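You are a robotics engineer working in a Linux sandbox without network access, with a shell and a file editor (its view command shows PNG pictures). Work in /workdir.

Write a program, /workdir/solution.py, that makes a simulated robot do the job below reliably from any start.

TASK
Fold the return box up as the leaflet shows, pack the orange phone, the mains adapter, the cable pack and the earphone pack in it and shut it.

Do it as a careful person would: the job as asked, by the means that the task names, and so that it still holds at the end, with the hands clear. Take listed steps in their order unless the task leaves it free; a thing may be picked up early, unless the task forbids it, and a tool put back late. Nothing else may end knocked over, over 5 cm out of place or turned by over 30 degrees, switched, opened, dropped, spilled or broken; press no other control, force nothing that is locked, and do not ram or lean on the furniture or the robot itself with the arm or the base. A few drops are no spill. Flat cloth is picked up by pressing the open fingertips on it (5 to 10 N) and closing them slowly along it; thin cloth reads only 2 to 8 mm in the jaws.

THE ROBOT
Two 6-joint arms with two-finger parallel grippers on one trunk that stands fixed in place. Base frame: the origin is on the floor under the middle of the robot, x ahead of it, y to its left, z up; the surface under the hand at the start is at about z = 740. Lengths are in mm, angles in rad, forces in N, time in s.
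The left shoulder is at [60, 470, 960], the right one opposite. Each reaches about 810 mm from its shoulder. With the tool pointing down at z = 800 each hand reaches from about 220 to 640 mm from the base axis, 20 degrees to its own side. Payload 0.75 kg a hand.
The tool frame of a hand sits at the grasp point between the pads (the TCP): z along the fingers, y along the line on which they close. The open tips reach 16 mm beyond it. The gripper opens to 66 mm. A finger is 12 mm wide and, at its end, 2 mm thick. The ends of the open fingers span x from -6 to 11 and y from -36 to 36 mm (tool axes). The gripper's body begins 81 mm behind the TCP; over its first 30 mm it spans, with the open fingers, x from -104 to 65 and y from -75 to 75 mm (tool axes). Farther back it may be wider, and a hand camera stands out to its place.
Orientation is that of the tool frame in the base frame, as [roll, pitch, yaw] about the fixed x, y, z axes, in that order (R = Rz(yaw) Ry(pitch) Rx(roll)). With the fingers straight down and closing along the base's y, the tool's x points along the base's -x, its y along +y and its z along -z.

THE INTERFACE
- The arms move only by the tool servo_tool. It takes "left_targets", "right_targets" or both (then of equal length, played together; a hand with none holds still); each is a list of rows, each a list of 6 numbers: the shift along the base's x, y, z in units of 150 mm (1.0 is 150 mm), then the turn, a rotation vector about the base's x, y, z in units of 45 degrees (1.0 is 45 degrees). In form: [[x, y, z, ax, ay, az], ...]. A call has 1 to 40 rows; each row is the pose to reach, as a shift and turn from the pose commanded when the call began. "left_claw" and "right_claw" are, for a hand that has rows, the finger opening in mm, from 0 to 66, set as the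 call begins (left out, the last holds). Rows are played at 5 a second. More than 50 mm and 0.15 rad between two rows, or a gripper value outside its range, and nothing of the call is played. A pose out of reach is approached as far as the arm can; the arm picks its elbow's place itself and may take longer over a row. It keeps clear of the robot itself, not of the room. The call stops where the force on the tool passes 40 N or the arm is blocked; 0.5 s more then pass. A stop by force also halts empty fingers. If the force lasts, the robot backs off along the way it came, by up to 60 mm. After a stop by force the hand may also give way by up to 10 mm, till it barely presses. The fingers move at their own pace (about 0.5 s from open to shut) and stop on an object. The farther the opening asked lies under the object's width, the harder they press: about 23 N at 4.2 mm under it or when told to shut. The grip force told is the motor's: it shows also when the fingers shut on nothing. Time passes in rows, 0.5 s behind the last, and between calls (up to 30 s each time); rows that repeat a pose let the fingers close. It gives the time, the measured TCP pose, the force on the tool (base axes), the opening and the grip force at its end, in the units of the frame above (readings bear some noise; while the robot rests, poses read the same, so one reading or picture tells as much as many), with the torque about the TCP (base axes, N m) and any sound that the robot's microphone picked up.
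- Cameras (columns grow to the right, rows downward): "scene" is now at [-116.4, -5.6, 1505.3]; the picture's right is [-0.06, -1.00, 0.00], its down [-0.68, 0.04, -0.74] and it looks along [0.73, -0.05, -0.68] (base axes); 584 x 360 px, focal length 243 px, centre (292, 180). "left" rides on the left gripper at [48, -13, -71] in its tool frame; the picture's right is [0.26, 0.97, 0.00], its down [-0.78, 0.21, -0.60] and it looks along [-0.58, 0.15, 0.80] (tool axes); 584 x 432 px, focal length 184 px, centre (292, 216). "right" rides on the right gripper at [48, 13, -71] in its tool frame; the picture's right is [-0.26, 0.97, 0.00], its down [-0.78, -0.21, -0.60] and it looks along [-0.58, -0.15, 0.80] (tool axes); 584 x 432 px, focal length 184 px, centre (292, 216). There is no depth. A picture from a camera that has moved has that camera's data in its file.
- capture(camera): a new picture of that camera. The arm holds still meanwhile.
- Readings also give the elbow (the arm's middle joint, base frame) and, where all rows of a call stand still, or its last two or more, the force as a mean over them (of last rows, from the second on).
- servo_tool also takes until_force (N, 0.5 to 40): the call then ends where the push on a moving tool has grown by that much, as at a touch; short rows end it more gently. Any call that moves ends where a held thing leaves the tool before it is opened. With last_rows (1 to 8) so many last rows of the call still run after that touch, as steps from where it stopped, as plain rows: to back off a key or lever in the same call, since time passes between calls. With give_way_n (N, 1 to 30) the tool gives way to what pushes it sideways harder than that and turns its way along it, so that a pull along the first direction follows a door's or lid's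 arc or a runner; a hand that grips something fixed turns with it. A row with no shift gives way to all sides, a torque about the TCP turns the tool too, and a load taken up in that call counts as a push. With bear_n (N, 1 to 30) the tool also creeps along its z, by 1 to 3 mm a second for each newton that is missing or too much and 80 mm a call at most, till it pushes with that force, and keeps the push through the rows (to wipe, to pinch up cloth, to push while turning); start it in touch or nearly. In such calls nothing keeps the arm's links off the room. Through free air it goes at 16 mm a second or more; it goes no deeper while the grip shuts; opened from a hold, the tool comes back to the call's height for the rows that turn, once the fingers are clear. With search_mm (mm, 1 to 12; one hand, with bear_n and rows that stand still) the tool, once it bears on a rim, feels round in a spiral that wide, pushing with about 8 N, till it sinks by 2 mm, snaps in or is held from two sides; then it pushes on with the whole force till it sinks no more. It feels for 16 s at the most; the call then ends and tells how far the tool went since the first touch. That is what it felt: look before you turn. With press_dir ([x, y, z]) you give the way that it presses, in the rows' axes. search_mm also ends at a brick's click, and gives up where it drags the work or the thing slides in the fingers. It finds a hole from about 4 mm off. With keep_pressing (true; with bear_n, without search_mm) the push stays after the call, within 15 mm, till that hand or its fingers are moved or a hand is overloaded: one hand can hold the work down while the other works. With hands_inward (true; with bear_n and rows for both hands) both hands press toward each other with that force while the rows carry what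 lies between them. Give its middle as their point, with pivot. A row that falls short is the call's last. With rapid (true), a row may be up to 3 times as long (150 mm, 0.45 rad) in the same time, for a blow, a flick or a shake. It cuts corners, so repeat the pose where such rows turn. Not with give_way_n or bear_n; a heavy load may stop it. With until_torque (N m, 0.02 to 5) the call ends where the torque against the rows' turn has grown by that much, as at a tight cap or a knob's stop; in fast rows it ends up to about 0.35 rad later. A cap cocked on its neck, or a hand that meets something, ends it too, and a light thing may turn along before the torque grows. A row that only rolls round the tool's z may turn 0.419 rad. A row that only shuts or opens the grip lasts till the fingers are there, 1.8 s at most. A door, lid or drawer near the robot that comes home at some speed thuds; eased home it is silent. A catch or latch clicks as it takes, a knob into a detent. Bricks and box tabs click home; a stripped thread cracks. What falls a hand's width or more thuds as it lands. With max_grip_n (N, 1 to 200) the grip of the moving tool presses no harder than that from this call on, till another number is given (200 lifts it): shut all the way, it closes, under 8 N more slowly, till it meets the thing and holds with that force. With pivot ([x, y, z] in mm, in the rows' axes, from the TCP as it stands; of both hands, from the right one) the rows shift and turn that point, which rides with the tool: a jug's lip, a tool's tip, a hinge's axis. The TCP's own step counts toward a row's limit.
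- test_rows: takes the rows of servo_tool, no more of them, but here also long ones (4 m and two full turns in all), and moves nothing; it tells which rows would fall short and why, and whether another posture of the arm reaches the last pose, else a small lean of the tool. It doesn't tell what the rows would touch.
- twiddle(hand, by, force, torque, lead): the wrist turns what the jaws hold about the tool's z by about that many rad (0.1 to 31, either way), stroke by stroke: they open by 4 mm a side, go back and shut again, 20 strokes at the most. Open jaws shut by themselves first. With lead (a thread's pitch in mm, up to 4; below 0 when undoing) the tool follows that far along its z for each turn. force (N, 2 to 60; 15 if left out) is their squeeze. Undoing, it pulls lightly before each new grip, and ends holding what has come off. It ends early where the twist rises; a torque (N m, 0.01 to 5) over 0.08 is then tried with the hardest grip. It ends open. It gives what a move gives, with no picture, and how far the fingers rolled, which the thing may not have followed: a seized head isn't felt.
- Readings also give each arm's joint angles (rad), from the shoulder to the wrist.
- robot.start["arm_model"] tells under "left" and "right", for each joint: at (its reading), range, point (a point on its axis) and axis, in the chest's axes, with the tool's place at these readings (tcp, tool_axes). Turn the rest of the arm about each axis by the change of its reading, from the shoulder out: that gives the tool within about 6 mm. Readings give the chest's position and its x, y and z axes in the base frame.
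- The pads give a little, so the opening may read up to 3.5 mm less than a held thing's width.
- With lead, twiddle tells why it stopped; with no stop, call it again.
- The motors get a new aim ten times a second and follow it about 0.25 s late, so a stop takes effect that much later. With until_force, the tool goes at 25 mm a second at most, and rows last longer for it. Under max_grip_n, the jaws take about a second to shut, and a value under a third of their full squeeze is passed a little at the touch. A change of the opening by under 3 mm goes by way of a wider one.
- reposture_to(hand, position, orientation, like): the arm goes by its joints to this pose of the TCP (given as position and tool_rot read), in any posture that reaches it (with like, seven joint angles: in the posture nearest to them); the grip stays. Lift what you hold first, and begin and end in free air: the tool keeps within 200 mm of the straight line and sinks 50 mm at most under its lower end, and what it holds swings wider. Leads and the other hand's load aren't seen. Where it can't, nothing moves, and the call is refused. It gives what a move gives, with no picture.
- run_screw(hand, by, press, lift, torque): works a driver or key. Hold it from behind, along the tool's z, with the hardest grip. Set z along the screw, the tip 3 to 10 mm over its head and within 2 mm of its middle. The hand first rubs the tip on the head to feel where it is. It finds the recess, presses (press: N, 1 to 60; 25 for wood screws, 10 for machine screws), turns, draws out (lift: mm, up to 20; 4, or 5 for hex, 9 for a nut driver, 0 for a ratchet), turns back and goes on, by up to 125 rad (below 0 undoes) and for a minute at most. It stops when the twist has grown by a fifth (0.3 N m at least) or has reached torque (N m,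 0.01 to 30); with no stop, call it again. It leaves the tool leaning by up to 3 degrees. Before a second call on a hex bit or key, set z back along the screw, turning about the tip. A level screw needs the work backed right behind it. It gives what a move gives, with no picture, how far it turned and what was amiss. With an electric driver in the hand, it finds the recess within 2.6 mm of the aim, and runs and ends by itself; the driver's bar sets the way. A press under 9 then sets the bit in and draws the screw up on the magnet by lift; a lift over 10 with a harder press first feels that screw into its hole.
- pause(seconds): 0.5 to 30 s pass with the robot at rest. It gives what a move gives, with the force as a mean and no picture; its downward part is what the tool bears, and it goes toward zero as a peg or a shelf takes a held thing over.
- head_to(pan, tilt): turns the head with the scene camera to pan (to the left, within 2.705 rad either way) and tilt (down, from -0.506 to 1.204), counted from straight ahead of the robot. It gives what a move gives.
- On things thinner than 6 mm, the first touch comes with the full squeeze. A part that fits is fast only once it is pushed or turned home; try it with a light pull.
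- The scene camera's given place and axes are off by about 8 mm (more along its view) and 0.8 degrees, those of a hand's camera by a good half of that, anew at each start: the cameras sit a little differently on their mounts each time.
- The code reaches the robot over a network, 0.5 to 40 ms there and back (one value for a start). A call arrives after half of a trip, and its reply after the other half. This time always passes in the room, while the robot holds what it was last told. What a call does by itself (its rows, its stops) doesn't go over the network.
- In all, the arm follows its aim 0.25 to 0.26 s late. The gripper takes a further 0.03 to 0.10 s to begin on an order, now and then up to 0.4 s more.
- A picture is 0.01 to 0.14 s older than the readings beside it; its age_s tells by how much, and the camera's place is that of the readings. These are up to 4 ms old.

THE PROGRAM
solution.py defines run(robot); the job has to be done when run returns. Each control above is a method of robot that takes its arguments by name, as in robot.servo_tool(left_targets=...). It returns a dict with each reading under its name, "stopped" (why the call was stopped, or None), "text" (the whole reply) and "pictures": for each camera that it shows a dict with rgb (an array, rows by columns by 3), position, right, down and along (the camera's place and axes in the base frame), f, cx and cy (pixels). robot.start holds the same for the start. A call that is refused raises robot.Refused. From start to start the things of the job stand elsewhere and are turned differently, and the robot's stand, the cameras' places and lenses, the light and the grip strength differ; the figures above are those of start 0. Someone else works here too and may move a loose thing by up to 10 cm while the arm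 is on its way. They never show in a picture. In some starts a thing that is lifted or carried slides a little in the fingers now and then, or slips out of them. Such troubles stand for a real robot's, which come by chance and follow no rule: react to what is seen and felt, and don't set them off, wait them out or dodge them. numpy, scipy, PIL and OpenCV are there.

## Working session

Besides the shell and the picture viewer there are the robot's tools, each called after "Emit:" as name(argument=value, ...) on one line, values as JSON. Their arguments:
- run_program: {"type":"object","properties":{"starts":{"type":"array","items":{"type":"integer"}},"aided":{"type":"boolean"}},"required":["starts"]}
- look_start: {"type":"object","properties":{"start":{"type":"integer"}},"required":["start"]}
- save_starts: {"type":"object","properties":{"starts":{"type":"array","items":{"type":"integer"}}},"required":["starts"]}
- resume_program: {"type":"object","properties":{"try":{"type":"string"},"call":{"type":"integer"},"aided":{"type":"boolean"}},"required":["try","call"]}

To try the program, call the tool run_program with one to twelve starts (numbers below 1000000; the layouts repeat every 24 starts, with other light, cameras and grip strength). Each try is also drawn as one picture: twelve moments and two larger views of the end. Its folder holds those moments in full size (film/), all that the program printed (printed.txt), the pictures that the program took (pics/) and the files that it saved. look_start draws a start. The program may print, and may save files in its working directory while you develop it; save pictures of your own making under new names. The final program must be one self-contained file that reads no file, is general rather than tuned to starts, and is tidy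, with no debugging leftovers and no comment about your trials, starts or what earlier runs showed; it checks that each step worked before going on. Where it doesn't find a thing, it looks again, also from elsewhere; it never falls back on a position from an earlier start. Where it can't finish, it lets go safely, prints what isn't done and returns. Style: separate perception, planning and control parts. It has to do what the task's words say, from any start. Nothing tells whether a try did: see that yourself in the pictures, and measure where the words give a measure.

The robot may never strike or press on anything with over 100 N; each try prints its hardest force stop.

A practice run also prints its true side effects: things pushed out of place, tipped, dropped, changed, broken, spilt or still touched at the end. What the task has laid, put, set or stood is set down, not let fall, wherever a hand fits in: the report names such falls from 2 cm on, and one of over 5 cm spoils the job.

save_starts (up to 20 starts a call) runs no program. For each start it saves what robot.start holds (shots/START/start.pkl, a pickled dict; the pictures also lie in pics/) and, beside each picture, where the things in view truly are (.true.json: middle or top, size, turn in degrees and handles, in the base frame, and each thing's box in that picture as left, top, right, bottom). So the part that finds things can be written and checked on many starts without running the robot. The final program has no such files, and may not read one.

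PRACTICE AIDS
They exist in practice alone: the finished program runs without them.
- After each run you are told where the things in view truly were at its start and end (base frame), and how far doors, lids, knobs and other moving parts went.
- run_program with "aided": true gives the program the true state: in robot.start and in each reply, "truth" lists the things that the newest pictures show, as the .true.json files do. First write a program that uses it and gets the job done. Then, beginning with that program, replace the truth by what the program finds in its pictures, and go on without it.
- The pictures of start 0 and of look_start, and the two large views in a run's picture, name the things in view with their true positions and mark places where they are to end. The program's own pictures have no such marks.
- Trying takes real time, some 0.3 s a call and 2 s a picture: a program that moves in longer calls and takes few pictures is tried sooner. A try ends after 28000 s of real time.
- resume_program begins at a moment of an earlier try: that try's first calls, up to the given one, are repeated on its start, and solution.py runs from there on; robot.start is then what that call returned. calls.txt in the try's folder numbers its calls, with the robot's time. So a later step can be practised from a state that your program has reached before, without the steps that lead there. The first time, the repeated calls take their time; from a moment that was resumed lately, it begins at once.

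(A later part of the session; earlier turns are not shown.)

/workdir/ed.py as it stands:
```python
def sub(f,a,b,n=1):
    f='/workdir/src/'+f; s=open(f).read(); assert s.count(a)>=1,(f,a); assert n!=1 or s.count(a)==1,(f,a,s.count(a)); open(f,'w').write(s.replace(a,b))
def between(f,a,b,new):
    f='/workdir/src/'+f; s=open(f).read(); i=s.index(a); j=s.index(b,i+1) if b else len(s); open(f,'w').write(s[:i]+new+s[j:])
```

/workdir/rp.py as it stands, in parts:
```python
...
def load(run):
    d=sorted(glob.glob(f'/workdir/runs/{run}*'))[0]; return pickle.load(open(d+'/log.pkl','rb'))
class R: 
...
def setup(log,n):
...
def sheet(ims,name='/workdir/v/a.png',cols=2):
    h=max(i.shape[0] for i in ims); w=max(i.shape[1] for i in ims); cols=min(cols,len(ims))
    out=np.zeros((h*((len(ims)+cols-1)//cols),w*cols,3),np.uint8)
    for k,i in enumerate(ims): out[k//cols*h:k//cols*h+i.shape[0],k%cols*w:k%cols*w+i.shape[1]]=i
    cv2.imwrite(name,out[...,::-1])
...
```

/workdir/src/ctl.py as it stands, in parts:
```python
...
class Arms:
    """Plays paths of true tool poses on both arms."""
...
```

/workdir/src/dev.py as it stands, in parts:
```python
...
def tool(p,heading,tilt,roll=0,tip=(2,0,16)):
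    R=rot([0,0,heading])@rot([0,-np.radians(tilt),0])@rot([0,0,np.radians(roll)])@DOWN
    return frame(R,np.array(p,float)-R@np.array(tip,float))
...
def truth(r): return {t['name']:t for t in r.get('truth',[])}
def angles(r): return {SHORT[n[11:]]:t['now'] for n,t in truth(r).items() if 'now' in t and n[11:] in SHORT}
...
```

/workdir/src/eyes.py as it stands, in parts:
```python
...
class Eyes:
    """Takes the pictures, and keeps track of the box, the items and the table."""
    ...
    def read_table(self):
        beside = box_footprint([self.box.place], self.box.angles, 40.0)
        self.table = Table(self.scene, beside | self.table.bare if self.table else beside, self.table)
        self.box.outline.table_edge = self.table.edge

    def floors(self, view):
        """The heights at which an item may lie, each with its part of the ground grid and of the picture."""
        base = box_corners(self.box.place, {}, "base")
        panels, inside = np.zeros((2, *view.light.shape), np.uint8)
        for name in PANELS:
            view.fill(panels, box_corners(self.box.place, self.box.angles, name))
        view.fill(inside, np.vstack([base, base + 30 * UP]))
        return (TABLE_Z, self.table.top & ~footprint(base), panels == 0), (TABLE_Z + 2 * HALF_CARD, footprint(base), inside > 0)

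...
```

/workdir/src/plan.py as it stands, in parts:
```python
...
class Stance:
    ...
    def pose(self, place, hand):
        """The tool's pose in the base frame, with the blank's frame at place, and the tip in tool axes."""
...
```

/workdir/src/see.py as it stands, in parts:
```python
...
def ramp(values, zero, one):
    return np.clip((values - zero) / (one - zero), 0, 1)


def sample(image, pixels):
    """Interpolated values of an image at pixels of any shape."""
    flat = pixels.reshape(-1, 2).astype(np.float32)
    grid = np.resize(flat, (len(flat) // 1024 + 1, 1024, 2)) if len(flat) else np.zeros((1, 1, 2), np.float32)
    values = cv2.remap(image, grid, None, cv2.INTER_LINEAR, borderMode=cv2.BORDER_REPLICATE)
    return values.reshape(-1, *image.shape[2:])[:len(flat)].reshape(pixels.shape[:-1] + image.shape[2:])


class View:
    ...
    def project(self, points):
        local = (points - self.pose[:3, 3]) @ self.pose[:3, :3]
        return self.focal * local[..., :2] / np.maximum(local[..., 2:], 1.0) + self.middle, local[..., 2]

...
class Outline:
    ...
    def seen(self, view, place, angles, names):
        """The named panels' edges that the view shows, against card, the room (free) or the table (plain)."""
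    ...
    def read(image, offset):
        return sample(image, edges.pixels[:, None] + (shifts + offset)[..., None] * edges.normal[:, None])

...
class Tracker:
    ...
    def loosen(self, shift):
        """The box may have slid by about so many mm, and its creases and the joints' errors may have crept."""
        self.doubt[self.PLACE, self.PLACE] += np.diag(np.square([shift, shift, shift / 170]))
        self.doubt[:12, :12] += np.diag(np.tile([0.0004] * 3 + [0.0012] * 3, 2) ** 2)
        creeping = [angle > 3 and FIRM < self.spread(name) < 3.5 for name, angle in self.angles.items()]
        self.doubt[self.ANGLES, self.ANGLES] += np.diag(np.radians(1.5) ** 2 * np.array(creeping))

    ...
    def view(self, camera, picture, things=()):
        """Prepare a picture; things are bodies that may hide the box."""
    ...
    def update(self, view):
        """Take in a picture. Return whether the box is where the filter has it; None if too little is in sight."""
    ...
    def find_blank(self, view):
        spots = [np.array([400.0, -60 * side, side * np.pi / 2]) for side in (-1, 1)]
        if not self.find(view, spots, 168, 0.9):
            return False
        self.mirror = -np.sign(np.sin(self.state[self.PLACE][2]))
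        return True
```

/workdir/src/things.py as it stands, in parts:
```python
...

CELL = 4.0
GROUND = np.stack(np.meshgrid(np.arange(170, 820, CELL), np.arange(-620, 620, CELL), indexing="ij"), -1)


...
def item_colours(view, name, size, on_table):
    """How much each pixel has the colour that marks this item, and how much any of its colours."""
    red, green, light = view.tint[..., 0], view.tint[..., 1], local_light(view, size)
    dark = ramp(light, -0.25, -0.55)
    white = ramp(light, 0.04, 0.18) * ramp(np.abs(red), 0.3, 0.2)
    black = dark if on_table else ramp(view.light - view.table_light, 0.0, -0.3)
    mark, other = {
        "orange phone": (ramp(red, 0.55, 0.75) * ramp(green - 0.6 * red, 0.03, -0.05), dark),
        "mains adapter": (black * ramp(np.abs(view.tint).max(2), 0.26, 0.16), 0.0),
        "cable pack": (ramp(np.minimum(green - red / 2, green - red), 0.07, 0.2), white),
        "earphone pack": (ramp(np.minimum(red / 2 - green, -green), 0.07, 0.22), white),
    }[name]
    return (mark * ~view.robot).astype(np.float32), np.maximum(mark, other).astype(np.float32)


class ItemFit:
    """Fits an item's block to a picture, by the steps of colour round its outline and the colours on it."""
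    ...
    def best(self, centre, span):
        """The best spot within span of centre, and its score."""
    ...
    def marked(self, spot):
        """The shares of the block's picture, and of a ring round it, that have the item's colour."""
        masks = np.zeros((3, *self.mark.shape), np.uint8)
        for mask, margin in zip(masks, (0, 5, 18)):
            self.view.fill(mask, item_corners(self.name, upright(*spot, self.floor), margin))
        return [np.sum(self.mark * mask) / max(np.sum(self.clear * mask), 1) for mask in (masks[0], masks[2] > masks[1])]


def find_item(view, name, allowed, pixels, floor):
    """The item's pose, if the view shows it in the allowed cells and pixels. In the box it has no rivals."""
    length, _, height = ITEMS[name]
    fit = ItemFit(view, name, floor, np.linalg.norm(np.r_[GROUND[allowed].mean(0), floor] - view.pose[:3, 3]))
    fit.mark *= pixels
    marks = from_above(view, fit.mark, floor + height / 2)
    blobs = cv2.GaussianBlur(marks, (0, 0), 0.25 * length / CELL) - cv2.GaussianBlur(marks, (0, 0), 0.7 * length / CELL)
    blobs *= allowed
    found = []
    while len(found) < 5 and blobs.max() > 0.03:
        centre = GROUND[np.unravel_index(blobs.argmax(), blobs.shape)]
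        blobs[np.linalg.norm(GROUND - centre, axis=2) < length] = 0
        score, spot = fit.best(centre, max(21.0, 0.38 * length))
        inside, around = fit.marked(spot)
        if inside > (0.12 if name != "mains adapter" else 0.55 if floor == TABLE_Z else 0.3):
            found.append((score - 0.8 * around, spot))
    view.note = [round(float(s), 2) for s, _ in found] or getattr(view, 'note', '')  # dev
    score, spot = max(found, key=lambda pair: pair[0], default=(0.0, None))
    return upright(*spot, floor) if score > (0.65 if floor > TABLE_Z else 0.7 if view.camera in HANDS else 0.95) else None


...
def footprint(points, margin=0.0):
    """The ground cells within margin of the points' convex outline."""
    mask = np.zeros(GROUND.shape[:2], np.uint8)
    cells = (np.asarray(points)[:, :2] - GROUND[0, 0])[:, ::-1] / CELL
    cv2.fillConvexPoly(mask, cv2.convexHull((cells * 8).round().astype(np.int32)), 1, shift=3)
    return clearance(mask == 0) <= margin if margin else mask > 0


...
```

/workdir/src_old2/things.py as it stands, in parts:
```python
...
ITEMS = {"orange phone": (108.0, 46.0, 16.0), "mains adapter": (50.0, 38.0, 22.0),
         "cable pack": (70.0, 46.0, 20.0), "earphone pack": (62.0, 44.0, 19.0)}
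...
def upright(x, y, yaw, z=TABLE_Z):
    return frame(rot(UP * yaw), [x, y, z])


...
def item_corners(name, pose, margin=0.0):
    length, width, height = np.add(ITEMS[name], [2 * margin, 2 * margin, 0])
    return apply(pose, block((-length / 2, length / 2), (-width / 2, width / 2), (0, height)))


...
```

```bash
cd /workdir && cat tcal.py | head -20; cat src/devjob.py; cat src/layout.py
```

```text
import sys,pickle,glob,time; sys.path.insert(0,'src')
from devjob import *; from see import *; from plot import grid
def overlay(tr,view,tag='',crop=None):
    im=np.clip(view.rgb-6,0,255).astype('u1')[...,::-1].copy(); im[view.blind>0]=im[view.blind>0]//2+np.array([50,0,0],'u1')
    k=3 if view.camera=='scene' else 1
    im=cv2.resize(im,None,fx=k,fy=k,interpolation=cv2.INTER_CUBIC)
    e=tr.outline.seen(view,tr.place,tr.angles,list(PANELS))
    for p,f in zip(e.pixels,e.free): cv2.circle(im,tuple(np.round(((p+.5)*k-.5)*4).astype(int)),5,(0,255,0) if f else (255,0,255),-1,shift=2)
    if k>1:
        c=(view.project(apply(tr.place,[0,50,0]))[0]*k).astype(int); x,y=np.clip(c[0]-292,0,im.shape[1]-584),np.clip(c[1]-216,0,im.shape[0]-432); im=im[y:y+432,x:x+584].copy()
    cv2.putText(im,tag,(5,22),0,.7,(0,255,255),2); return im
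if __name__=='__main__':
  ims=[]
  for run in sys.argv[1:]:
    log=pickle.load(open(glob.glob(f'runs/{run}*')[0]+'/log.pkl','rb')); st=log[0][2]
    arms={h:Arm(st,h) for h in HANDS}; tr=Tracker(st,arms); B=TrueBox(); B.update(st); out=[]; t0=time.time()
    for i,(n,k,r) in enumerate(log[1:],1):
        if n=='servo_tool':
            for h in HANDS: arms[h].read(r)
        if n=='capture':
from dev import *
from hands import *
import os,glob,time
NAMES={'front wall':'front wall','wall top':'wall top','inner wall':'inner wall','back wall':'back wall','lid':'lid','lid flap':'flap'}
for a,b in (('side','side'),('front ear','front ear'),('back ear','back ear'),('lid wing','wing')):
    NAMES['right '+a]='near '+b; NAMES['left '+a]='far '+b
def abbr(n): return ''.join(w[0] for w in n.split()).upper() if ' ' in n and 'wing' not in n else n[0]+'w' if 'wing' in n else n
class TrueBox:
    def __init__(s): s.angles={n:0. for n in PANELS if n!='base'}; s.place=None; s.items={}; s.seen=[]
    def update(s,r):
        T=truth(r); b=T.get('return box')
        for n,t in T.items():
            if 'size' in t and 'centre' in t and n!='return box': s.items[n]=t
        if not b: return
        flip=abs(b['yaw'])<90
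        def nm(n):
            n=NAMES[n]
            return n.replace('near','@').replace('far','near').replace('@','far') if flip else n
        parts={nm(n[11:]):t for n,t in T.items() if 'now' in t and n[11:] in NAMES}; s.seen=list(parts)
        for n,t in parts.items(): s.angles[n]=t['now']
        F=folded(s.angles); yaw=np.radians(b['yaw']); M=np.diag([-1. if flip else 1,1,1])
        P=[np.zeros(3)]+[apply(F[PANELS[n].parent],PANELS[n].hinge) for n in parts if PANELS[n].parent in list(parts)+['base'] and 'ear' not in n and 'wing' not in n]
        Q=[b['centre']]+[t['pivot'] for n,t in parts.items() if PANELS[n].parent in list(parts)+['base'] and 'ear' not in n and 'wing' not in n]
        P=(np.array(P)@M)[:,:2]; Q=np.array(Q)[:,:2]; p,q=P-P.mean(0),Q-Q.mean(0)
        yaw=np.arctan2((p[:,0]*q[:,1]-p[:,1]*q[:,0]).sum()+3000*np.sin(yaw),(p*q).sum()+3000*np.cos(yaw)); R=rot([0,0,yaw])
        s.place=frame(R@M,[*(Q.mean(0)-R[:2,:2]@P.mean(0)),741.5]); s.yaw=np.degrees(yaw)%360; s.tilt=b['tilt']; s.z=b['centre'][2]
    def __str__(s): return f"[{s.place[0,3]:.0f} {s.place[1,3]:.0f} {s.yaw:.1f}"+(f" t{s.tilt} z{s.z:.0f}" if s.tilt else '')+"] "+' '.join(f'{abbr(n)}{v:.0f}'+('' if n in s.seen else '?') for n,v in s.angles.items() if abs(v)>.6)
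def staged(Job,stages):
    def run(robot):
        rec=Rec(robot); first=0; base=0
        if os.path.exists('/workdir/from.txt'):
            r,name=open('/workdir/from.txt').read().split()
            job,base=pickle.load(open(glob.glob('/workdir/runs/'+r+'*')[0]+f'/{name}.snap','rb')); job.__class__=Job; job.robot=job.arms.robot=rec; job.hands.__dict__={**Hands(job.arms,job.box).__dict__,**job.hands.__dict__}; first=stages.index(name)+1
        else: job=Job(rec)
        try:
            for name in stages[first:]:
                getattr(job,name)(); say('==',name,'call',base+rec.n,'clock',job.arms.reply['clock'],'out',job.box)
                job.robot=job.arms.robot=None; pickle.dump((job,base+rec.n),open(f'{name}.snap','wb')); job.robot=job.arms.robot=rec
        except Exception:
            import traceback; say(traceback.format_exc(-4)); job.rep('failed')
        finally: rec.save(); robot.head_to(pan=2.0, tilt=-0.5)
    return run
from plan import *
from things import *

PARKING = {hand: frame(np.diag([-1.0, 1, -1]), [334, side * 430, 986]) for hand, side in zip(HANDS, (1, -1))}
LID_SHIFT = 130.0
PACKING_TURN = 75.0
GRIP_HEIGHT, GRIP_LEAN = 5.0, 12.0
FOLDED = {**{name: 90.0 for name in CREASES}, "back wall": 0.0, "lid": 0.0, "flap": 0.0}

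# For each item: its middle in the box (x toward the hand that packs it) and the grip's place along it.
SLOTS = {"earphone pack": ((-41.0, 32.0), 19.0), "cable pack": ((37.0, 32.0), -22.0),
         "orange phone": ((-27.0, -23.0), 12.0), "mains adapter": ((57.0, -23.0), -4.0)}


def survey_poses(hand, centre):
    """Poses from which a hand's camera sees the flat blank from many sides."""
    side = frame(np.diag([-1.0, 1 if hand == "left" else -1, 1]),
                 [np.clip(centre[0], 370, 420), np.clip(centre[1], -40, 40), TABLE_Z])
    views = (((0, 120, 110), (0, 10), EY), ((110, 60, 90), (7, 25), EY), ((-100, 70, 100), (-7, 36), EY),
             ((70, 60, 100), (5, 30), EX), ((90, 110, 100), (25, 0), EX - 0.5 * EY))
    return [Stance(*view).pose(side, hand)[0] for view in views]


class Layout:
    """Where on the table the box lies for each part of the work."""

    def __init__(self, table, box, items):
        self.box, self.edge = box, table.edge
        known = np.any([box_footprint([box.place], {}, 16.0)]
                       + [footprint(item_corners(name, pose), 22.0) for name, pose in items.items()], 0)
        self.room = clearance(table.bare | known | (GROUND[..., 0] < 520))
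        self.home = self.best(0.0, ["near side", "far side", "far wing"])
        self.lid = self.best(LID_SHIFT, ["near wing", "far wing"])
        self.closing = self.spot(max(375.0, self.edge + 112), 0.0)
        self.packing = self.spot(max(375.0, self.edge + 100), 0.0, PACKING_TURN)

    def spot(self, x, y, turn=0.0):
        """A place for the box: y counts toward its front, and turn (degrees) swings the lid away from the robot."""
        sign = self.box.mirror
        return self.box.place_at([x, sign * y, sign * np.radians(turn - 90)])

    def best(self, y, names):
        """The near edge must lie well on the table or well over its rim, and the far ones clear of things."""
        def cost(x):
            corners = [box_corners(self.spot(x, y), {}, name) for name in names]
            inside = corners[0][:, 0].min() - self.edge
            cramped = max(0.0, 22 - at_cells(self.room, np.vstack(corners[1:])).min())
            return abs(x - 398) + 2 * cramped + 100 * (-12 < inside < 17) + 10 * max(0.0, 242 - corners[0][:, 0].min())
        return self.spot(min(np.arange(370.0, 440.0, 2.0), key=cost), y)

    def work_area(self):
        """The ground that the blank and the fingers will sweep."""
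        way = box_footprint(slide_path(self.box.place, self.home, 25.0), {}, 8.0)
        return way | box_footprint([self.home], {}, 26.0) | box_footprint([self.lid], FOLDED, 36.0)


def slide_path(start, goal, step):
    move = difference(goal, start)
    count = int((np.linalg.norm(move[:3]) + 200 * abs(move[5])) / step) + 1
    return [displaced(start, move * (k + 1) / count) for k in range(count)]


def nearer_hand(pose):
    return min(HANDS, key=lambda hand: np.linalg.norm(SHOULDERS[hand] - pose[:3, 3]))


def toward_shoulder(pose, hand):
    """The same item's frame, with its x on the shoulder's side."""
    return pose if pose[:2, 0] @ (SHOULDERS[hand] - pose[:3, 3])[:2] > 0 else pose @ upright(0, 0, np.pi, 0)


def reachable(chain, pose, spare=12.0):
    return all(chain.spare_reach(p) > spare and chain.wrist_bend(p) > 0.25 for p in (pose, raised(pose, 50)))


class Grip:
    """A way to take an item: the tool's pose, and the item's pose once the fingers have squared it."""

    def __init__(self, name, pose, hand, along, lean=(GRIP_LEAN, 0.0), twist=0.0, endwise=False):
        self.name, self.hand = name, hand
        self.width = ITEMS[name][0 if endwise else 1]
        quarter = upright(0, 0, np.pi / 2 * endwise, 0)
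        held = toward_shoulder(pose @ quarter, hand) @ turn_about((along, 0, 0), UP * np.radians(twist))
        height = GRIP_HEIGHT + self.width / 2 * np.sin(np.radians(abs(lean[1]))) * 0.7
        self.tool = Stance((along, 0, height), lean, EX, fixed=True).pose(held, hand)[0]
        self.item = held @ inverse(quarter)
        self.in_hand = inverse(self.tool) @ self.item

    def tool_for(self, pose):
        return pose @ inverse(self.in_hand)

    def fingertips(self, tool, opening):
        return apply(tool, block((-6, 14), (-opening / 2 - 6, opening / 2 + 6), TIP_Z))


def packing_grip(name, pose, hand, chain):
    """The grip with which the item can go into its slot; None if it lies too far out for that."""
    grip = Grip(name, pose, hand, SLOTS[name][1])
    return grip if reachable(chain, grip.tool) else None


def any_grip(name, pose, hand, chain):
    """The most upright grip that the arm reaches."""
    length = ITEMS[name][0]
    ways = [(lean + 1.5 * abs(twist) + 3 * abs(tilt) + along + 12 * endwise, along, (lean, tilt), twist, endwise)
            for lean in (8, 20, 32, 44) for tilt in (0, -9, 9) for twist in (0, -14, 14, -26, 26)
            for endwise in ((False, True) if length < 56 else (False,))
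            for along in (0.0, ITEMS[name][endwise] / 2 - 12)]
    for spare in (12.0, 3.0):
        for _, *way in sorted(ways):
            grip = Grip(name, pose, hand, *way)
            if reachable(chain, grip.tool, spare):
                return grip
    return None


def free_spot(grip, free, bare, chain):
    """The nearest pose for a held item that lies on free ground and from which it can be packed later."""
    room, finger_room = clearance(free), clearance(bare)
    length, width, _ = ITEMS[grip.name]
    outline = block(np.linspace(-length / 2, length / 2, 5), (-width / 2, width / 2), 0)
    cells = GROUND[room > width / 2][::2]
    spots = [(np.linalg.norm(cell - grip.item[:2, 3]) + 25 * abs(turn), *cell, turn)
             for cell in cells for turn in np.radians(np.arange(-90, 91, 22.5))]
    for margin in (14.0, 5.0):
        for _, x, y, turn in sorted(spots)[:12000]:
            pose = upright(x, y, heading(grip.item[:3, 0]) + turn, TABLE_Z)
            if at_cells(room, apply(pose, outline)).min() < margin:
                continue
            tool, outward = grip.tool_for(pose), (pose[:3, 3] - SHOULDERS[grip.hand]) * [1, 1, 0]
            later = Grip(grip.name, pose, grip.hand, SLOTS[grip.name][1])
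            if (at_cells(finger_room, grip.fingertips(tool, grip.width + 8)).min() > 0 and tool[:3, 0] @ unit(outward) < 0.5
                    and reachable(chain, tool) and reachable(chain, later.tool, 25.0)):
                return pose
    return None


def slot_pose(name, place, hand):
    """The item's pose in the box, with its x on the shoulder's side."""
    (x, y), _ = SLOTS[name]
    sign = np.sign(place[:2, 0] @ (SHOULDERS[hand] - place[:3, 3])[:2])
    middle = apply(place, [sign * x, y, HALF_CARD])
    return upright(*middle[:2], heading(sign * place[:3, 0]), middle[2])


def lies_inside(name, pose, place, slack=0.0):
    """Whether the item lies on the base and leaves room for the wings and the flap."""
    x, y, _ = apply(inverse(place), item_corners(name, pose)).T
    return np.abs(x).max() < 93 + slack and -60 - slack < y.min() and y.max() < 80


def gate_pose(name, place, hand):
    """Where an item waits beside the box before it goes over the side wall."""
    slot = slot_pose(name, place, hand)
    sign = np.sign(slot[:3, 0] @ place[:3, 0])
    return frame(slot[:3, :3], apply(place, [sign * (125 + ITEMS[name][0] / 2), -10, -HALF_CARD]))
```

```bash
cd /workdir && cat > ti4.py <<'E'
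"""item scores: true vs false, over shots and logged looks"""
from rp import *
from layout import *
import things as T, json
def cases():
    for d in sorted(glob.glob('shots/*')):
        st=pickle.load(open(d+'/start.pkl','rb')); e=Eyes(R(st),ctl.Arms(R(st))); v=e.box.view('scene',st['pictures']['scene'])
        if not e.box.find_blank(v): print('no blank',d); continue
        e.scene=v; e.read_table(); tj=json.load(open(d+'/pics/000_scene.true.json')); tj=tj if isinstance(tj,list) else tj.get('things',tj)
        yield d[6:],e,v,truth({'truth':tj}) if isinstance(tj,list) else tj,list(ITEMS),True
    for d in sorted(glob.glob('runs/07[4-9]*')+glob.glob('runs/08*')):
        log=load(d[5:]); seen=set()
        for lk in log[2]:
            its=lk['true'].items; key=tuple(tuple(np.round(np.array(its[k]['centre'][:2])/8)) for k in ITEMS if k in its)+(round(lk['true'].angles['back wall']/20),)
            if lk['camera']=='scene' and lk['n']>20 and key not in seen or lk['where'].endswith('pick'):
                e,v,lk=setup(log,lk['n']); e.box.loosen(3); e.box.update(v)
                if lk['camera']=='scene':
                    seen.add(key); e.scene=v; e.read_table(); table=e.table; e.items={}
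                    yield f"{d[5:8]}_{d.split('start')[1]}@{lk['n']}",e,v,its,list(ITEMS),True
                elif seen:
                    e.table=table; tool=e.arms[lk['camera']].pose(); name=min(e.items,key=lambda k:np.linalg.norm(e.items[k][:2,3]-tool[:2,3])); c=e.items[name][:2,3]; e.items={}
                    yield f"{d[5:8]}_{d.split('start')[1]}@{lk['n']}",e,v,its,[name],np.linalg.norm(GROUND-c,axis=2)<150
only=sys.argv[1:]; res={}
for tag,e,v,its,names,within in cases():
    for name in names:
        if only and name[:3] not in only or name not in its: continue
        t=its[name]; floor,cells,pixels=e.floors(v)[int(t['centre'][2]-ITEMS[name][2]/2>742)]
        T.find_item(v,name,cells&within,pixels,floor)
        good=[s for s,p in v.found if np.linalg.norm(p[:2]-t['centre'][:2])<20]; bad=[s for s,p in v.found if np.linalg.norm(p[:2]-t['centre'][:2])>=20]
        res.setdefault((name[:3],'scene' if v.camera=='scene' else 'hand',floor),[]).append((max(good,default=0),max(bad,default=0),tag))
for k,r in sorted(res.items()):
    print(k,len(r),'true',*[f'{g:.2f}({t})' for g,b,t in sorted(r)[:5]],'| false',*[f'{b:.2f}/{g:.2f}({t})' for g,b,t in sorted(r,key=lambda x:-x[1])[:3]])
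E
python - <<'E'
from ed import *
sub('things.py',"""    score, spot = max(found, key=lambda pair: pair[0], default=(0.0, None))""","""    view.found = found  # dev
    score, spot = max(found, key=lambda pair: pair[0], default=(0.0, None))""")
E
grep -n "def truth" -A6 src/dev.py; time python ti4.py
```

```text
22:def truth(r): return {t['name']:t for t in r.get('truth',[])}
23-def angles(r): return {SHORT[n[11:]]:t['now'] for n,t in truth(r).items() if 'now' in t and n[11:] in SHORT}
24-def boxpose(r):
25-    b=truth(r)['return box']; return frame(rot([0,0,np.radians(b['yaw'])]),[*b['centre'][:2],741.5])
26-def state(r):
27-    b=truth(r).get('return box',{}); return f"box {b.get('centre')} {b.get('yaw')} t{b.get('tilt')} ".replace('.0','')+' '.join(f'{k}{v:.0f}' for k,v in sorted(angles(r).items()) if abs(v)>.5)
28-def wedge(p,heading,tilt,roll,w=66):/workdir/src/things.py:96: RuntimeWarning: Mean of empty slice.
  fit = ItemFit(view, name, floor, np.linalg.norm(np.r_[GROUND[allowed].mean(0), floor] - view.pose[:3, 3]))
numpy/_core/_methods.py:136: RuntimeWarning: invalid value encountered in divide
  ret = um.true_divide(
Traceback (most recent call last):
  File "/workdir/ti4.py", line 28, in <module>
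    T.find_item(v,name,cells&within,pixels,floor)
    ~~~~~~~~~~~^^^^^^^^^^^^^^^^^^^^^^^^^^^^^^^^^^
  File "/workdir/src/things.py", line 96, in find_item
    fit = ItemFit(view, name, floor, np.linalg.norm(np.r_[GROUND[allowed].mean(0), floor] - view.pose[:3, 3]))
  File "/workdir/src/things.py", line 41, in __init__
    self.mark, self.body = item_colours(view, name, self.size[0] * view.focal / distance, floor == TABLE_Z)
                           ~~~~~~~~~~~~^^^^^^^^^^^^^^^^^^^^^^^^^^^^^^^^^^^^^^^^^^^^^^^^^^^^^^^^^^^^^^^^^^^^
  File "/workdir/src/things.py", line 23, in item_colours
    red, green, light = view.tint[..., 0], view.tint[..., 1], local_light(view, size)
                                                              ~~~~~~~~~~~^^^^^^^^^^^^
  File "/workdir/src/things.py", line 16, in local_light
    small = cv2.resize(light, None, fx=min(5 / size, 1.0), fy=min(5 / size, 1.0), interpolation=cv2.INTER_AREA)
cv2.error: OpenCV(4.12.0) /io/opencv/modules/imgproc/src/resize.cpp:4211: error: (-215:Assertion failed) inv_scale_x > 0 in function 'resize'


real	1m20.073s
user	1m16.517s
sys	0m15.447s
```

```bash
cd /workdir && sed -i 's/^        T.find_item(v,name,cells&within,pixels,floor)/        if not (cells\&within).any(): continue\n        T.find_item(v,name,cells\&within,pixels,floor)/' ti4.py && time python ti4.py
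```

```text
('cab', 'hand', 740.0) 20 true 0.80(076_14@606) 0.83(077_14@606) 0.90(075_14@613) 0.95(076_14@621) 0.98(077_14@621) | false 0.56/1.20(078_115@31) 0.00/1.26(074_0@29) 0.00/1.24(074_0@31)
('cab', 'scene', 740.0) 82 true 0.00(075_14@575) 0.00(076_14@585) 0.00(11) 0.00(17) 0.00(220) | false 1.28/0.00(231) 1.21/0.00(7) 0.80/1.10(5)
('cab', 'scene', 743.0) 22 true 0.00(077_14@721) 0.00(077_14@763) 0.00(077_14@805) 0.00(077_14@847) 0.00(078_115@789) | false 0.00/1.25(075_14@627) 0.00/1.27(075_14@644) 0.00/1.27(075_14@661)
('ear', 'hand', 740.0) 6 true 1.14(078_115@46) 1.14(078_115@44) 1.22(078_115@671) 1.22(078_115@669) 1.25(077_14@589) | false 0.49/1.22(078_115@669) 0.00/1.26(077_14@587) 0.00/1.25(077_14@589)
('ear', 'scene', 740.0) 76 true 0.00(075_14@575) 0.00(076_14@585) 0.00(1) 0.00(222) 0.00(224) | false 1.25/0.00(15) 1.18/0.00(18) 1.15/0.00(2)
('ear', 'scene', 743.0) 28 true 0.00(077_14@721) 0.00(077_14@763) 0.00(077_14@805) 0.00(077_14@847) 0.00(078_115@789) | false 0.00/1.34(075_14@602) 0.00/1.35(075_14@627) 0.00/1.35(075_14@644)
('mai', 'hand', 740.0) 18 true 0.69(078_105@45) 0.69(078_105@70) 0.70(078_105@53) 0.70(078_105@61) 0.80(074_9@44) | false 0.57/0.93(078_115@720) 0.00/0.80(074_9@44) 0.00/0.86(074_9@46)
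('mai', 'scene', 740.0) 90 true 0.00(0) 0.00(16) 0.00(232) 0.00(216) 0.00(078_105@519) | false 1.30/0.00(13) 1.28/0.00(233) 1.23/0.00(7)
('mai', 'scene', 743.0) 14 true 0.00(077_14@721) 0.00(077_14@763) 0.00(077_14@805) 0.00(077_14@847) 0.00(078_115@833) | false 0.58/0.00(078_115@876) 0.00/1.19(075_14@661) 0.00/1.16(076_14@668)
('ora', 'hand', 740.0) 20 true 1.04(077_14@638) 1.05(075_14@631) 1.06(076_14@638) 1.10(076_14@636) 1.10(077_14@636) | false 0.00/1.24(074_9@29) 0.00/1.18(074_9@31) 0.00/1.11(075_14@629)
('ora', 'scene', 740.0) 86 true 0.00(5) 0.00(221) 0.00(20) 0.00(19) 0.00(7) | false 1.38/0.00(233) 1.33/0.00(13) 1.32/0.00(7)
('ora', 'scene', 743.0) 18 true 0.00(077_14@721) 0.00(077_14@763) 0.00(077_14@805) 0.00(077_14@847) 0.00(078_115@876) | false 0.92/0.00(078_115@833) 0.90/0.00(078_115@909) 0.89/0.00(078_115@789)
real	2m38.239s
user	2m42.672s
sys	0m22.499s
```

```bash
cd /workdir && python - <<'E'
from ed import *
sub('things.py',"    dark = ramp(light, -0.25, -0.55)\n","    dark = ramp(light, *DARK)\n")
sub('things.py',"CELL = 4.0\n","CELL = 4.0\nDARK = (-0.25, -0.55)\n")
s=open('ti4.py').read()
s=s[:s.index('only=sys')]+'''only=sys.argv[1].split(','); res={}; VAR=eval(sys.argv[2]) if len(sys.argv)>2 else [T.DARK]
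for tag,e,v,its,names,within in cases():
    for name in names:
      if name[:3] not in only or name not in its: continue
      t=its[name]; floor,cells,pixels=e.floors(v)[int(t['centre'][2]-ITEMS[name][2]/2>742)]
      px=v.project(item_corners(name,upright(*t['centre'][:2],0,floor)))[0]
      if not (cells&within).any() or sample(v.robot.astype('f4'),px).mean()>.2 or e.box.angles['lid']>30: continue
      for T.DARK in VAR:
        T.find_item(v,name,cells&within,pixels,floor)
        good=[s for s,p in v.found if np.linalg.norm(p[:2]-t['centre'][:2])<36]; bad=[s for s,p in v.found if np.linalg.norm(p[:2]-t['centre'][:2])>=36]
        res.setdefault((name[:3],'scene' if v.camera=='scene' else 'hand',floor,T.DARK),[]).append((max(good,default=0),max(bad,default=0),tag))
for k,r in sorted(res.items()):
    print(*k,len(r),'true',*[f'{g:.2f}({t})' for g,b,t in sorted(r)[:6]],'| false',*[f'{b:.2f}/{g:.2f}({t})' for g,b,t in sorted(r,key=lambda x:-x[1])[:3]])
'''
open('ti4.py','w').write(s)
E
(python ti4.py mai "[(-0.25,-0.55),(-0.35,-0.7),(-0.45,-0.85)]" > a.txt &  python ti4.py ora,cab,ear > b.txt; wait); cat a.txt b.txt
```

```text
mai hand 740.0 (-0.45, -0.85) 18 true 0.00(074_9@44) 0.00(075_14@646) 0.00(075_9@44) 0.00(078_105@45) 0.00(078_105@53) 0.00(078_105@61) | false 0.00/0.00(074_9@44) 0.00/0.91(074_9@46) 0.00/0.00(075_14@646)
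mai hand 740.0 (-0.35, -0.7) 18 true 0.00(074_9@44) 0.00(078_105@45) 0.00(078_105@53) 0.00(078_105@61) 0.00(078_105@70) 0.78(075_9@44) | false 0.00/0.00(074_9@44) 0.00/0.91(074_9@46) 0.00/0.88(075_14@646)
mai hand 740.0 (-0.25, -0.55) 18 true 0.69(078_105@45) 0.69(078_105@70) 0.70(078_105@53) 0.70(078_105@61) 0.80(074_9@44) 0.82(075_9@44) | false 0.57/0.93(078_115@720) 0.00/0.80(074_9@44) 0.00/0.86(074_9@46)
mai scene 740.0 (-0.45, -0.85) 84 true 0.00(074_0@27) 0.00(074_0@42) 0.00(074_14@27) 0.00(074_9@27) 0.00(074_9@42) 0.00(074_9@57) | false 0.82/1.28(078_115@27) 0.82/1.27(078_115@57) 0.81/1.27(078_115@42)
mai scene 740.0 (-0.35, -0.7) 84 true 0.00(074_14@27) 0.00(075_14@27) 0.00(075_14@575) 0.00(075_14@602) 0.00(075_14@627) 0.00(075_14@644) | false 0.92/1.25(078_112@27) 0.91/1.25(078_112@43) 0.89/1.25(078_112@58)
mai scene 740.0 (-0.25, -0.55) 84 true 0.00(078_105@519) 0.00(078_105@43) 0.00(223) 0.94(3) 1.13(078_105@27) 1.13(22) | false 0.86/1.27(078_112@27) 0.85/1.15(075_9@42) 0.84/1.25(078_115@657)
mai scene 743.0 (-0.45, -0.85) 6 true 1.06(078_115@745) 1.08(077_14@678) 1.09(078_115@735) 1.10(077_14@668) 1.16(076_14@668) 1.19(075_14@661) | false 0.00/1.19(075_14@661) 0.00/1.16(076_14@668) 0.00/1.10(077_14@668)
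mai scene 743.0 (-0.35, -0.7) 6 true 1.06(078_115@745) 1.08(077_14@678) 1.09(078_115@735) 1.10(077_14@668) 1.16(076_14@668) 1.19(075_14@661) | false 0.00/1.19(075_14@661) 0.00/1.16(076_14@668) 0.00/1.10(077_14@668)
mai scene 743.0 (-0.25, -0.55) 6 true 1.06(078_115@745) 1.08(077_14@678) 1.09(078_115@735) 1.10(077_14@668) 1.16(076_14@668) 1.19(075_14@661) | false 0.00/1.19(075_14@661) 0.00/1.16(076_14@668) 0.00/1.10(077_14@668)
cab hand 740.0 (-0.25, -0.55) 20 true 0.80(076_14@606) 0.83(077_14@606) 0.90(075_14@613) 0.95(076_14@621) 0.98(077_14@621) 1.03(075_14@611) | false 0.00/1.26(074_0@29) 0.00/1.24(074_0@31) 0.00/1.25(075_0@29)
cab scene 740.0 (-0.25, -0.55) 65 true 0.00(075_14@575) 0.00(076_14@585) 0.77(221) 0.91(218) 1.06(16) 1.09(224) | false 0.65/1.25(15) 0.59/1.24(078_115@657) 0.57/1.24(078_115@57)
cab scene 743.0 (-0.25, -0.55) 14 true 1.13(077_14@634) 1.16(077_14@678) 1.18(077_14@668) 1.20(077_14@651) 1.23(076_14@634) 1.25(075_14@627) | false 0.00/1.25(075_14@627) 0.00/1.27(075_14@644) 0.00/1.27(075_14@661)
ear hand 740.0 (-0.25, -0.55) 5 true 1.14(078_115@46) 1.14(078_115@44) 1.22(078_115@669) 1.25(077_14@589) 1.26(077_14@587) | false 0.00/1.26(077_14@587) 0.00/1.25(077_14@589) 0.00/1.14(078_115@44)
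ear scene 740.0 (-0.25, -0.55) 66 true 0.00(075_14@575) 0.00(076_14@585) 1.08(226) 1.09(19) 1.11(22) 1.11(16) | false 0.00/1.18(10) 0.00/1.17(11) 0.00/1.24(13)
ear scene 743.0 (-0.25, -0.55) 20 true 1.14(077_14@678) 1.19(078_115@745) 1.20(077_14@634) 1.23(077_14@651) 1.24(077_14@668) 1.25(078_115@701) | false 0.00/1.34(075_14@602) 0.00/1.35(075_14@627) 0.00/1.35(075_14@644)
ora hand 740.0 (-0.25, -0.55) 17 true 1.10(076_14@636) 1.10(077_14@636) 1.11(078_111@31) 1.11(075_14@629) 1.11(078_105@32) 1.12(078_112@29) | false 0.00/1.24(074_9@29) 0.00/1.18(074_9@31) 0.00/1.11(075_14@629)
ora scene 740.0 (-0.25, -0.55) 71 true 1.08(228) 1.15(075_0@42) 1.15(075_0@27) 1.16(074_0@27) 1.16(074_0@42) 1.19(078_120@42) | false 0.00/1.29(0) 0.00/1.37(1) 0.00/1.29(10)
ora scene 743.0 (-0.25, -0.55) 10 true 0.84(077_14@678) 0.88(078_115@745) 1.00(076_14@668) 1.03(078_115@735) 1.04(076_14@651) 1.05(075_14@661) | false 0.84/1.10(075_14@644) 0.82/1.09(078_115@718) 0.00/1.05(075_14@661)
```

```bash
cd /workdir && cat > ti5.py <<'E'
import sys
src=open('ti4.py').read(); exec(src[:src.index('def cases')])
def case(tag):
    if '@' not in tag:
        d='shots/'+tag; st=pickle.load(open(d+'/start.pkl','rb')); e=Eyes(R(st),ctl.Arms(R(st))); v=e.box.view('scene',st['pictures']['scene']); e.box.find_blank(v)
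        tj=json.load(open(d+'/pics/000_scene.true.json')); tj=tj if isinstance(tj,list) else tj.get('things',tj); its=truth({'truth':tj})
    else:
        r,n=tag.split('@'); e,v,lk=setup(load(r.replace('_','_start')),int(n)); e.box.loosen(3); e.box.update(v); its=lk['true'].items
    e.scene=v; e.read_table(); e.items={}; return e,v,its
ims=[]
for a in sys.argv[1:]:
    tag,nm=a.split(':'); e,v,its=case(tag); name=[k for k in ITEMS if k[:3]==nm][0]; t=its[name]; floor,cells,pixels=e.floors(v)[0]
    T.find_item(v,name,cells,pixels,floor); fit=ItemFit(v,name,floor,np.linalg.norm(np.r_[GROUND[cells].mean(0),floor]-v.pose[:3,3]))
    s,spot=fit.best(np.array(t['centre'][:2]),21.); print(a,t['centre'],'best',round(s,2),spot,np.round(fit.marked(spot),2),[(round(s,2),p[:2].round()) for s,p in v.found])
    c=v.project(np.array(t['centre'],float))[0].astype(int); x,y=np.clip(c[0]-30,0,524),np.clip(c[1]-30,0,300)
    im=np.clip(v.rgb*1.3,0,255).astype('u1')[y:y+60,x:x+60]; m=np.dstack([fit.mark*255,pixels*90,fit.body*120]).astype('u1')[y:y+60,x:x+60]
    ims.append(cv2.resize(np.vstack([im,m]),None,fx=4,fy=4,interpolation=0))
sheet(ims,cols=7)
E
python ti5.py 078_105@43:mai 078_105@28:mai 223:mai 3:mai 221:cab 218:cab 075_14@575:cab
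```

```text
078_105@43:mai [315.0, 342.0, 751.0] best 1.12 [320.16 343.88   0.84] [0.55 0.  ] [(np.float32(0.68), array([ 813., -298.])), (np.float32(0.78), array([845., 217.])), (np.float32(0.55), array([ 763., -289.]))]
078_105@28:mai [315.0, 342.0, 751.0] best 1.13 [321.19 343.78   0.84] [0.55 0.  ] [(np.float32(0.67), array([ 813., -299.])), (np.float32(1.13), array([321., 344.])), (np.float32(0.77), array([845., 216.])), (np.float32(0.58), array([ 764., -289.])), (np.float32(0.61), array([ 818., -309.]))]
223:mai [333.0, 254.0, 751.0] best 1.16 [343.03 246.12   0.68] [0.53 0.  ] [(np.float32(0.82), array([ 788., -413.])), (np.float32(0.8), array([ 791., -413.]))]
3:mai [561.0, 155.0, 751.0] best 0.94 [563.06 165.31   0.34] [0.71 0.  ] [(np.float32(0.94), array([563., 165.])), (np.float32(0.34), array([ 765., -443.])), (np.float32(0.78), array([ 269., -555.]))]
221:cab [618.0, -329.0, 750.0] best 0.77 [ 625.31 -340.34    2.99] [0.37 0.  ] [(np.float32(0.77), array([ 626., -340.])), (np.float32(0.61), array([ 637., -338.]))]
218:cab [552.0, -274.0, 750.0] best 0.91 [ 564.84 -276.81    2.19] [0.21 0.  ] [(np.float32(0.91), array([ 565., -277.])), (np.float32(0.73), array([ 571., -262.]))]
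075_14@575:cab [621.0, -261.0, 750.0] best 1.0 [ 620.44 -266.62    1.26] [0.23 0.  ] []
```

View /workdir/v/a.png

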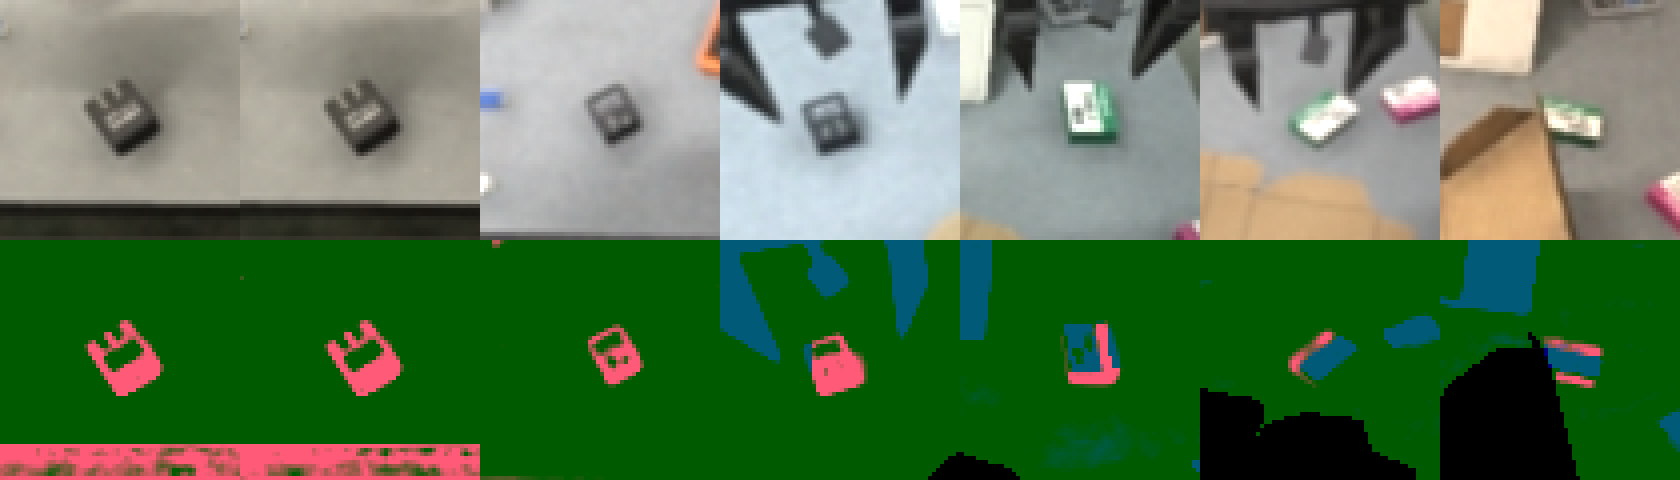

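```bash
cd /workdir && python - <<'E'
from ed import *
sub('things.py',"    dark = ramp(light, *DARK)\n","    dark = ramp(light, -0.25, -0.55)\n")
sub('things.py',"DARK = (-0.25, -0.55)\n","DARK = 0  # dev\n")
sub('things.py','''    mark, other = {''','''    black = (black * ramp(np.abs(view.tint).max(2), 0.26, 0.16) * ~view.robot).astype(np.float32)
    print_wide = cv2.getStructuringElement(cv2.MORPH_ELLIPSE, (2 * int(min(size, 90) / 8) + 1,) * 2)
    mark, other = {''')
sub('things.py','''(black * ramp(np.abs(view.tint).max(2), 0.26, 0.16), 0.0),''','''(cv2.morphologyEx(black, cv2.MORPH_CLOSE, print_wide), 0.0),''')
sub('eyes.py','''self.table.top & ~footprint(base), panels == 0)''','''self.table.top & ~footprint(base) & (GROUND[..., 0] < 720), panels == 0)''')
E
python ti4.py mai
```

```text
mai hand 740.0 0 18 true 0.73(078_105@45) 0.73(078_105@70) 0.74(078_105@53) 0.75(078_105@61) 0.81(078_115@722) 0.83(078_97@31) | false 0.54/0.93(078_115@720) 0.01/0.83(078_97@31) 0.00/0.84(074_9@44)
mai scene 740.0 0 84 true 0.00(078_105@519) 0.94(3) 1.14(078_105@43) 1.14(078_105@27) 1.15(227) 1.16(074_9@42) | false 0.82/1.24(078_115@42) 0.82/1.22(078_115@27) 0.81/1.30(1)
mai scene 743.0 0 6 true 1.07(078_115@745) 1.08(077_14@678) 1.09(078_115@735) 1.10(077_14@668) 1.16(076_14@668) 1.19(075_14@661) | false 0.00/1.19(075_14@661) 0.00/1.16(076_14@668) 0.00/1.10(077_14@668)
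```

```bash
cd /workdir && python - <<'E'
from ed import *
sub('things.py','''    return upright(*spot, floor) if score > (0.65 if floor > TABLE_Z else 0.7 if view.camera in HANDS else 0.95) else None''',
'''    least = 0.62 if floor > TABLE_Z or view.camera in HANDS else 0.88 if name == "mains adapter" else 0.75
    return upright(*spot, floor) if score > least else None''')
E
cat solution.py; cat dry.py | head -70; python dry.py 0 9 2>&1 | tail -30
```

```text
import sys; sys.path.insert(0,'/workdir/src')
import devrun
run=devrun.make()
import sys,pickle,runpy,os,json; sys.path.insert(0,'/workdir/src')
from job import *; import ctl, traceback, job as J
from clash import hand_gap
np.set_printoptions(precision=2,suppress=True,linewidth=200)
def where(): return '>'.join([f.name for f in traceback.extract_stack() if f.filename.endswith(('folder.py','packer.py','hands.py'))])
class Fake:
    class Refused(Exception): pass
    def __init__(s,start):
        s.start=start; s.r=dict(start); s.arm={h:ctl.Arm(start,h) for h in HANDS}; s.n=0; s.w=None
        s.cmd={h:s.arm[h].told for h in HANDS}; s.q={h:s.arm[h].q for h in HANDS}; s.lo={h:[] for h in HANDS}; s.warn={}
    def note(s,kind,v):
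        k=(kind,where()); s.warn[k]=min(s.warn.get(k,1e9),v)
    def servo_tool(s,**k):
        s.n+=1; r=dict(s.r); r['stopped']=None; r['heard']='click'
        n=len(k.get('left_targets',k.get('right_targets')))
        for i in sorted(set(list(range(0,n,2))+[n-1])):
            T=[displaced(s.cmd[h],np.array(k[h+'_targets'][i])*ctl.ROW_UNITS) if h+'_targets' in k else s.cmd[h] for h in HANDS]
            w=[k.get(h+'_claw',r[h+'_gripper_width']) for h in HANDS]
            if np.linalg.norm(T[0][:3,3]-T[1][:3,3])<300 and (g:=hand_gap(T[0],w[0],T[1],w[1]))<25: s.note('gap',g)
            for h,P in zip(HANDS,T):
                c=s.arm[h].chain
                if h+'_targets' not in k: continue
                if c.spare_reach(P)<8: s.note('reach '+h,c.spare_reach(P))
                if c.wrist_bend(P)<.2: s.note('bend '+h,c.wrist_bend(P))
        for h in HANDS:
            if h+'_targets' not in k: continue
            c0=s.cmd[h]; a=s.arm[h]; rows=k[h+'_targets']; assert 1<=len(rows)<=40
            for row in rows:
                s.cmd[h]=displaced(c0,np.array(row)*ctl.ROW_UNITS); s.q[h],_=a.chain.solve(s.cmd[h],s.q[h]); s.lo[h].append(s.q[h])
            q=s.q[h]+a.weight_torques(s.q[h])[0]*np.array([0,2.9,1.5,10,10,0])*1e-3
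            P=a.chain.forward(q)[0]; r[h+'_position']=list(P[:3,3]); r[h+'_tool_rot']=list(Rotation.from_matrix(P[:3,:3]).as_euler('xyz')); r[h+'_joint angles']=list(np.insert(q,2,0)); r[h+'_contact_force']=[0,0,23]
            if h+'_claw' in k:
                wh=where(); r[h+'_gripper_width']=k[h+'_claw'] or (9 if 'grip_wall' in wh or 'lock_front' in wh else s.w if 'pick' in wh else 36 if 'prise' in wh else 0)
        s.r=r; return r
    def capture(s,camera): return s.start
    def pause(s,seconds): return s.r
    def head_to(s,**k): return s.r
def dry(n):
    st=pickle.load(open(f'/workdir/shots/{n}/start.pkl','rb')); f=Fake(st); job=Job(f); e=job.eyes; T={}
    for c in('scene','left','right'): T.update({t['name']:t for t in json.load(open(f'/workdir/shots/{n}/pics/000_{c}.true.json'))['things']})
    e.find_blank(); e.read_table()
    e.items={k:upright(*t['centre'][:2],np.radians(t['yaw']+90*(t['size'][1]>t['size'][0])),TABLE_Z) for k,t in T.items() if k in ITEMS}
    def known(*a):
        for k in CREASES: e.box.expect(k,e.box.angles[k],1.)
        return True
    def see(hand,name): f.w=ITEMS[name][1]; return True
    e.find_blank=e.look=e.find_box=known; e.see_item=see; e.see_held=lambda *a:0.; job.find_loose_items=lambda:None
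    ex=e.box.expect; e.box.expect=lambda k,a,s: ex(k,a*(1.6 if 'prise' in where() else 1)+(18 if where().endswith('shut') and s>10 else 0),s)
    put=job.packer.put
    def p(g,pose):
        if pose[2,3]<741: print('  aside',g.name,g.item[:2,3].round(),'->',pose[:2,3].round(),'lean',np.degrees(np.arccos(-g.tool[2,2])).round())
        put(g,pose)
    job.packer.put=p
    try:
        for s in (job.STAGES if len(sys.argv)<5 else ('get_ready','make_room')): getattr(job,s)()
    except Unfinished as x: print('UNFINISHED',x)
    print(n,f.n,'calls edge',round(job.layout.edge),'home',job.layout.home[0,3],'lid',job.layout.lid[0,3],'q5',[np.abs(np.array(f.lo[h])[:,5]).max().round(2) for h in HANDS])
    for k,v in f.warn.items(): print('    ',*k,round(v,2))
for n in sys.argv[1:]: dry(n)
     gap fold_side>fold_edge>play 13.99
     reach right fold_side>fold_edge>lift_edge>prise>land 7.8
     reach left fold_front_ears>square_side>travel 7.53
     reach left fold_front_ears>square_side>travel>go 7.19
     reach left fold_front_ears>square_side>play 7.22
     reach left fold_front_ears>square_side>rise 7.77
     reach left park>rise 6.44
     gap fold_front>roll_front>guide>play 20.38
     gap fold_front>roll_front>work>play 21.31
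     gap crease_flap>fold_edge>lift_edge>prise>work>play 3.61
     gap crease_flap>fold_edge>lift_edge>prise>nudge 4.42
     gap crease_flap>fold_edge>lift_edge>prise>set_fingers>nudge 4.42
     gap crease_flap>fold_edge>lift_edge>prise>go 14.35
     gap crease_flap>fold_edge>play 15.54
     gap raise_back>work>play 23.55
     gap raise_back>play 23.55
  aside orange phone [497. 301.] -> [478. 376.] lean 8.0
  aside mains adapter [315. 342.] -> [310. 372.] lean 8.0
9 642 calls edge 259 home 392.0 lid 382.0 q5 [np.float64(2.6), np.float64(2.43)]
     gap fold_side>fold_edge>play 14.15
     gap fold_front>roll_front>guide>play 20.55
     gap fold_front>roll_front>work>play 21.54
     gap crease_flap>fold_edge>lift_edge>prise>work>play 3.95
     gap crease_flap>fold_edge>lift_edge>prise>nudge 4.2
     gap crease_flap>fold_edge>lift_edge>prise>set_fingers>nudge 4.2
     gap crease_flap>fold_edge>lift_edge>prise>go 15.23
     gap crease_flap>fold_edge>play 16.23
     gap raise_back>work>play 23.56
     gap raise_back>play 23.56
     gap shut>tuck_flap>go 5.91
```

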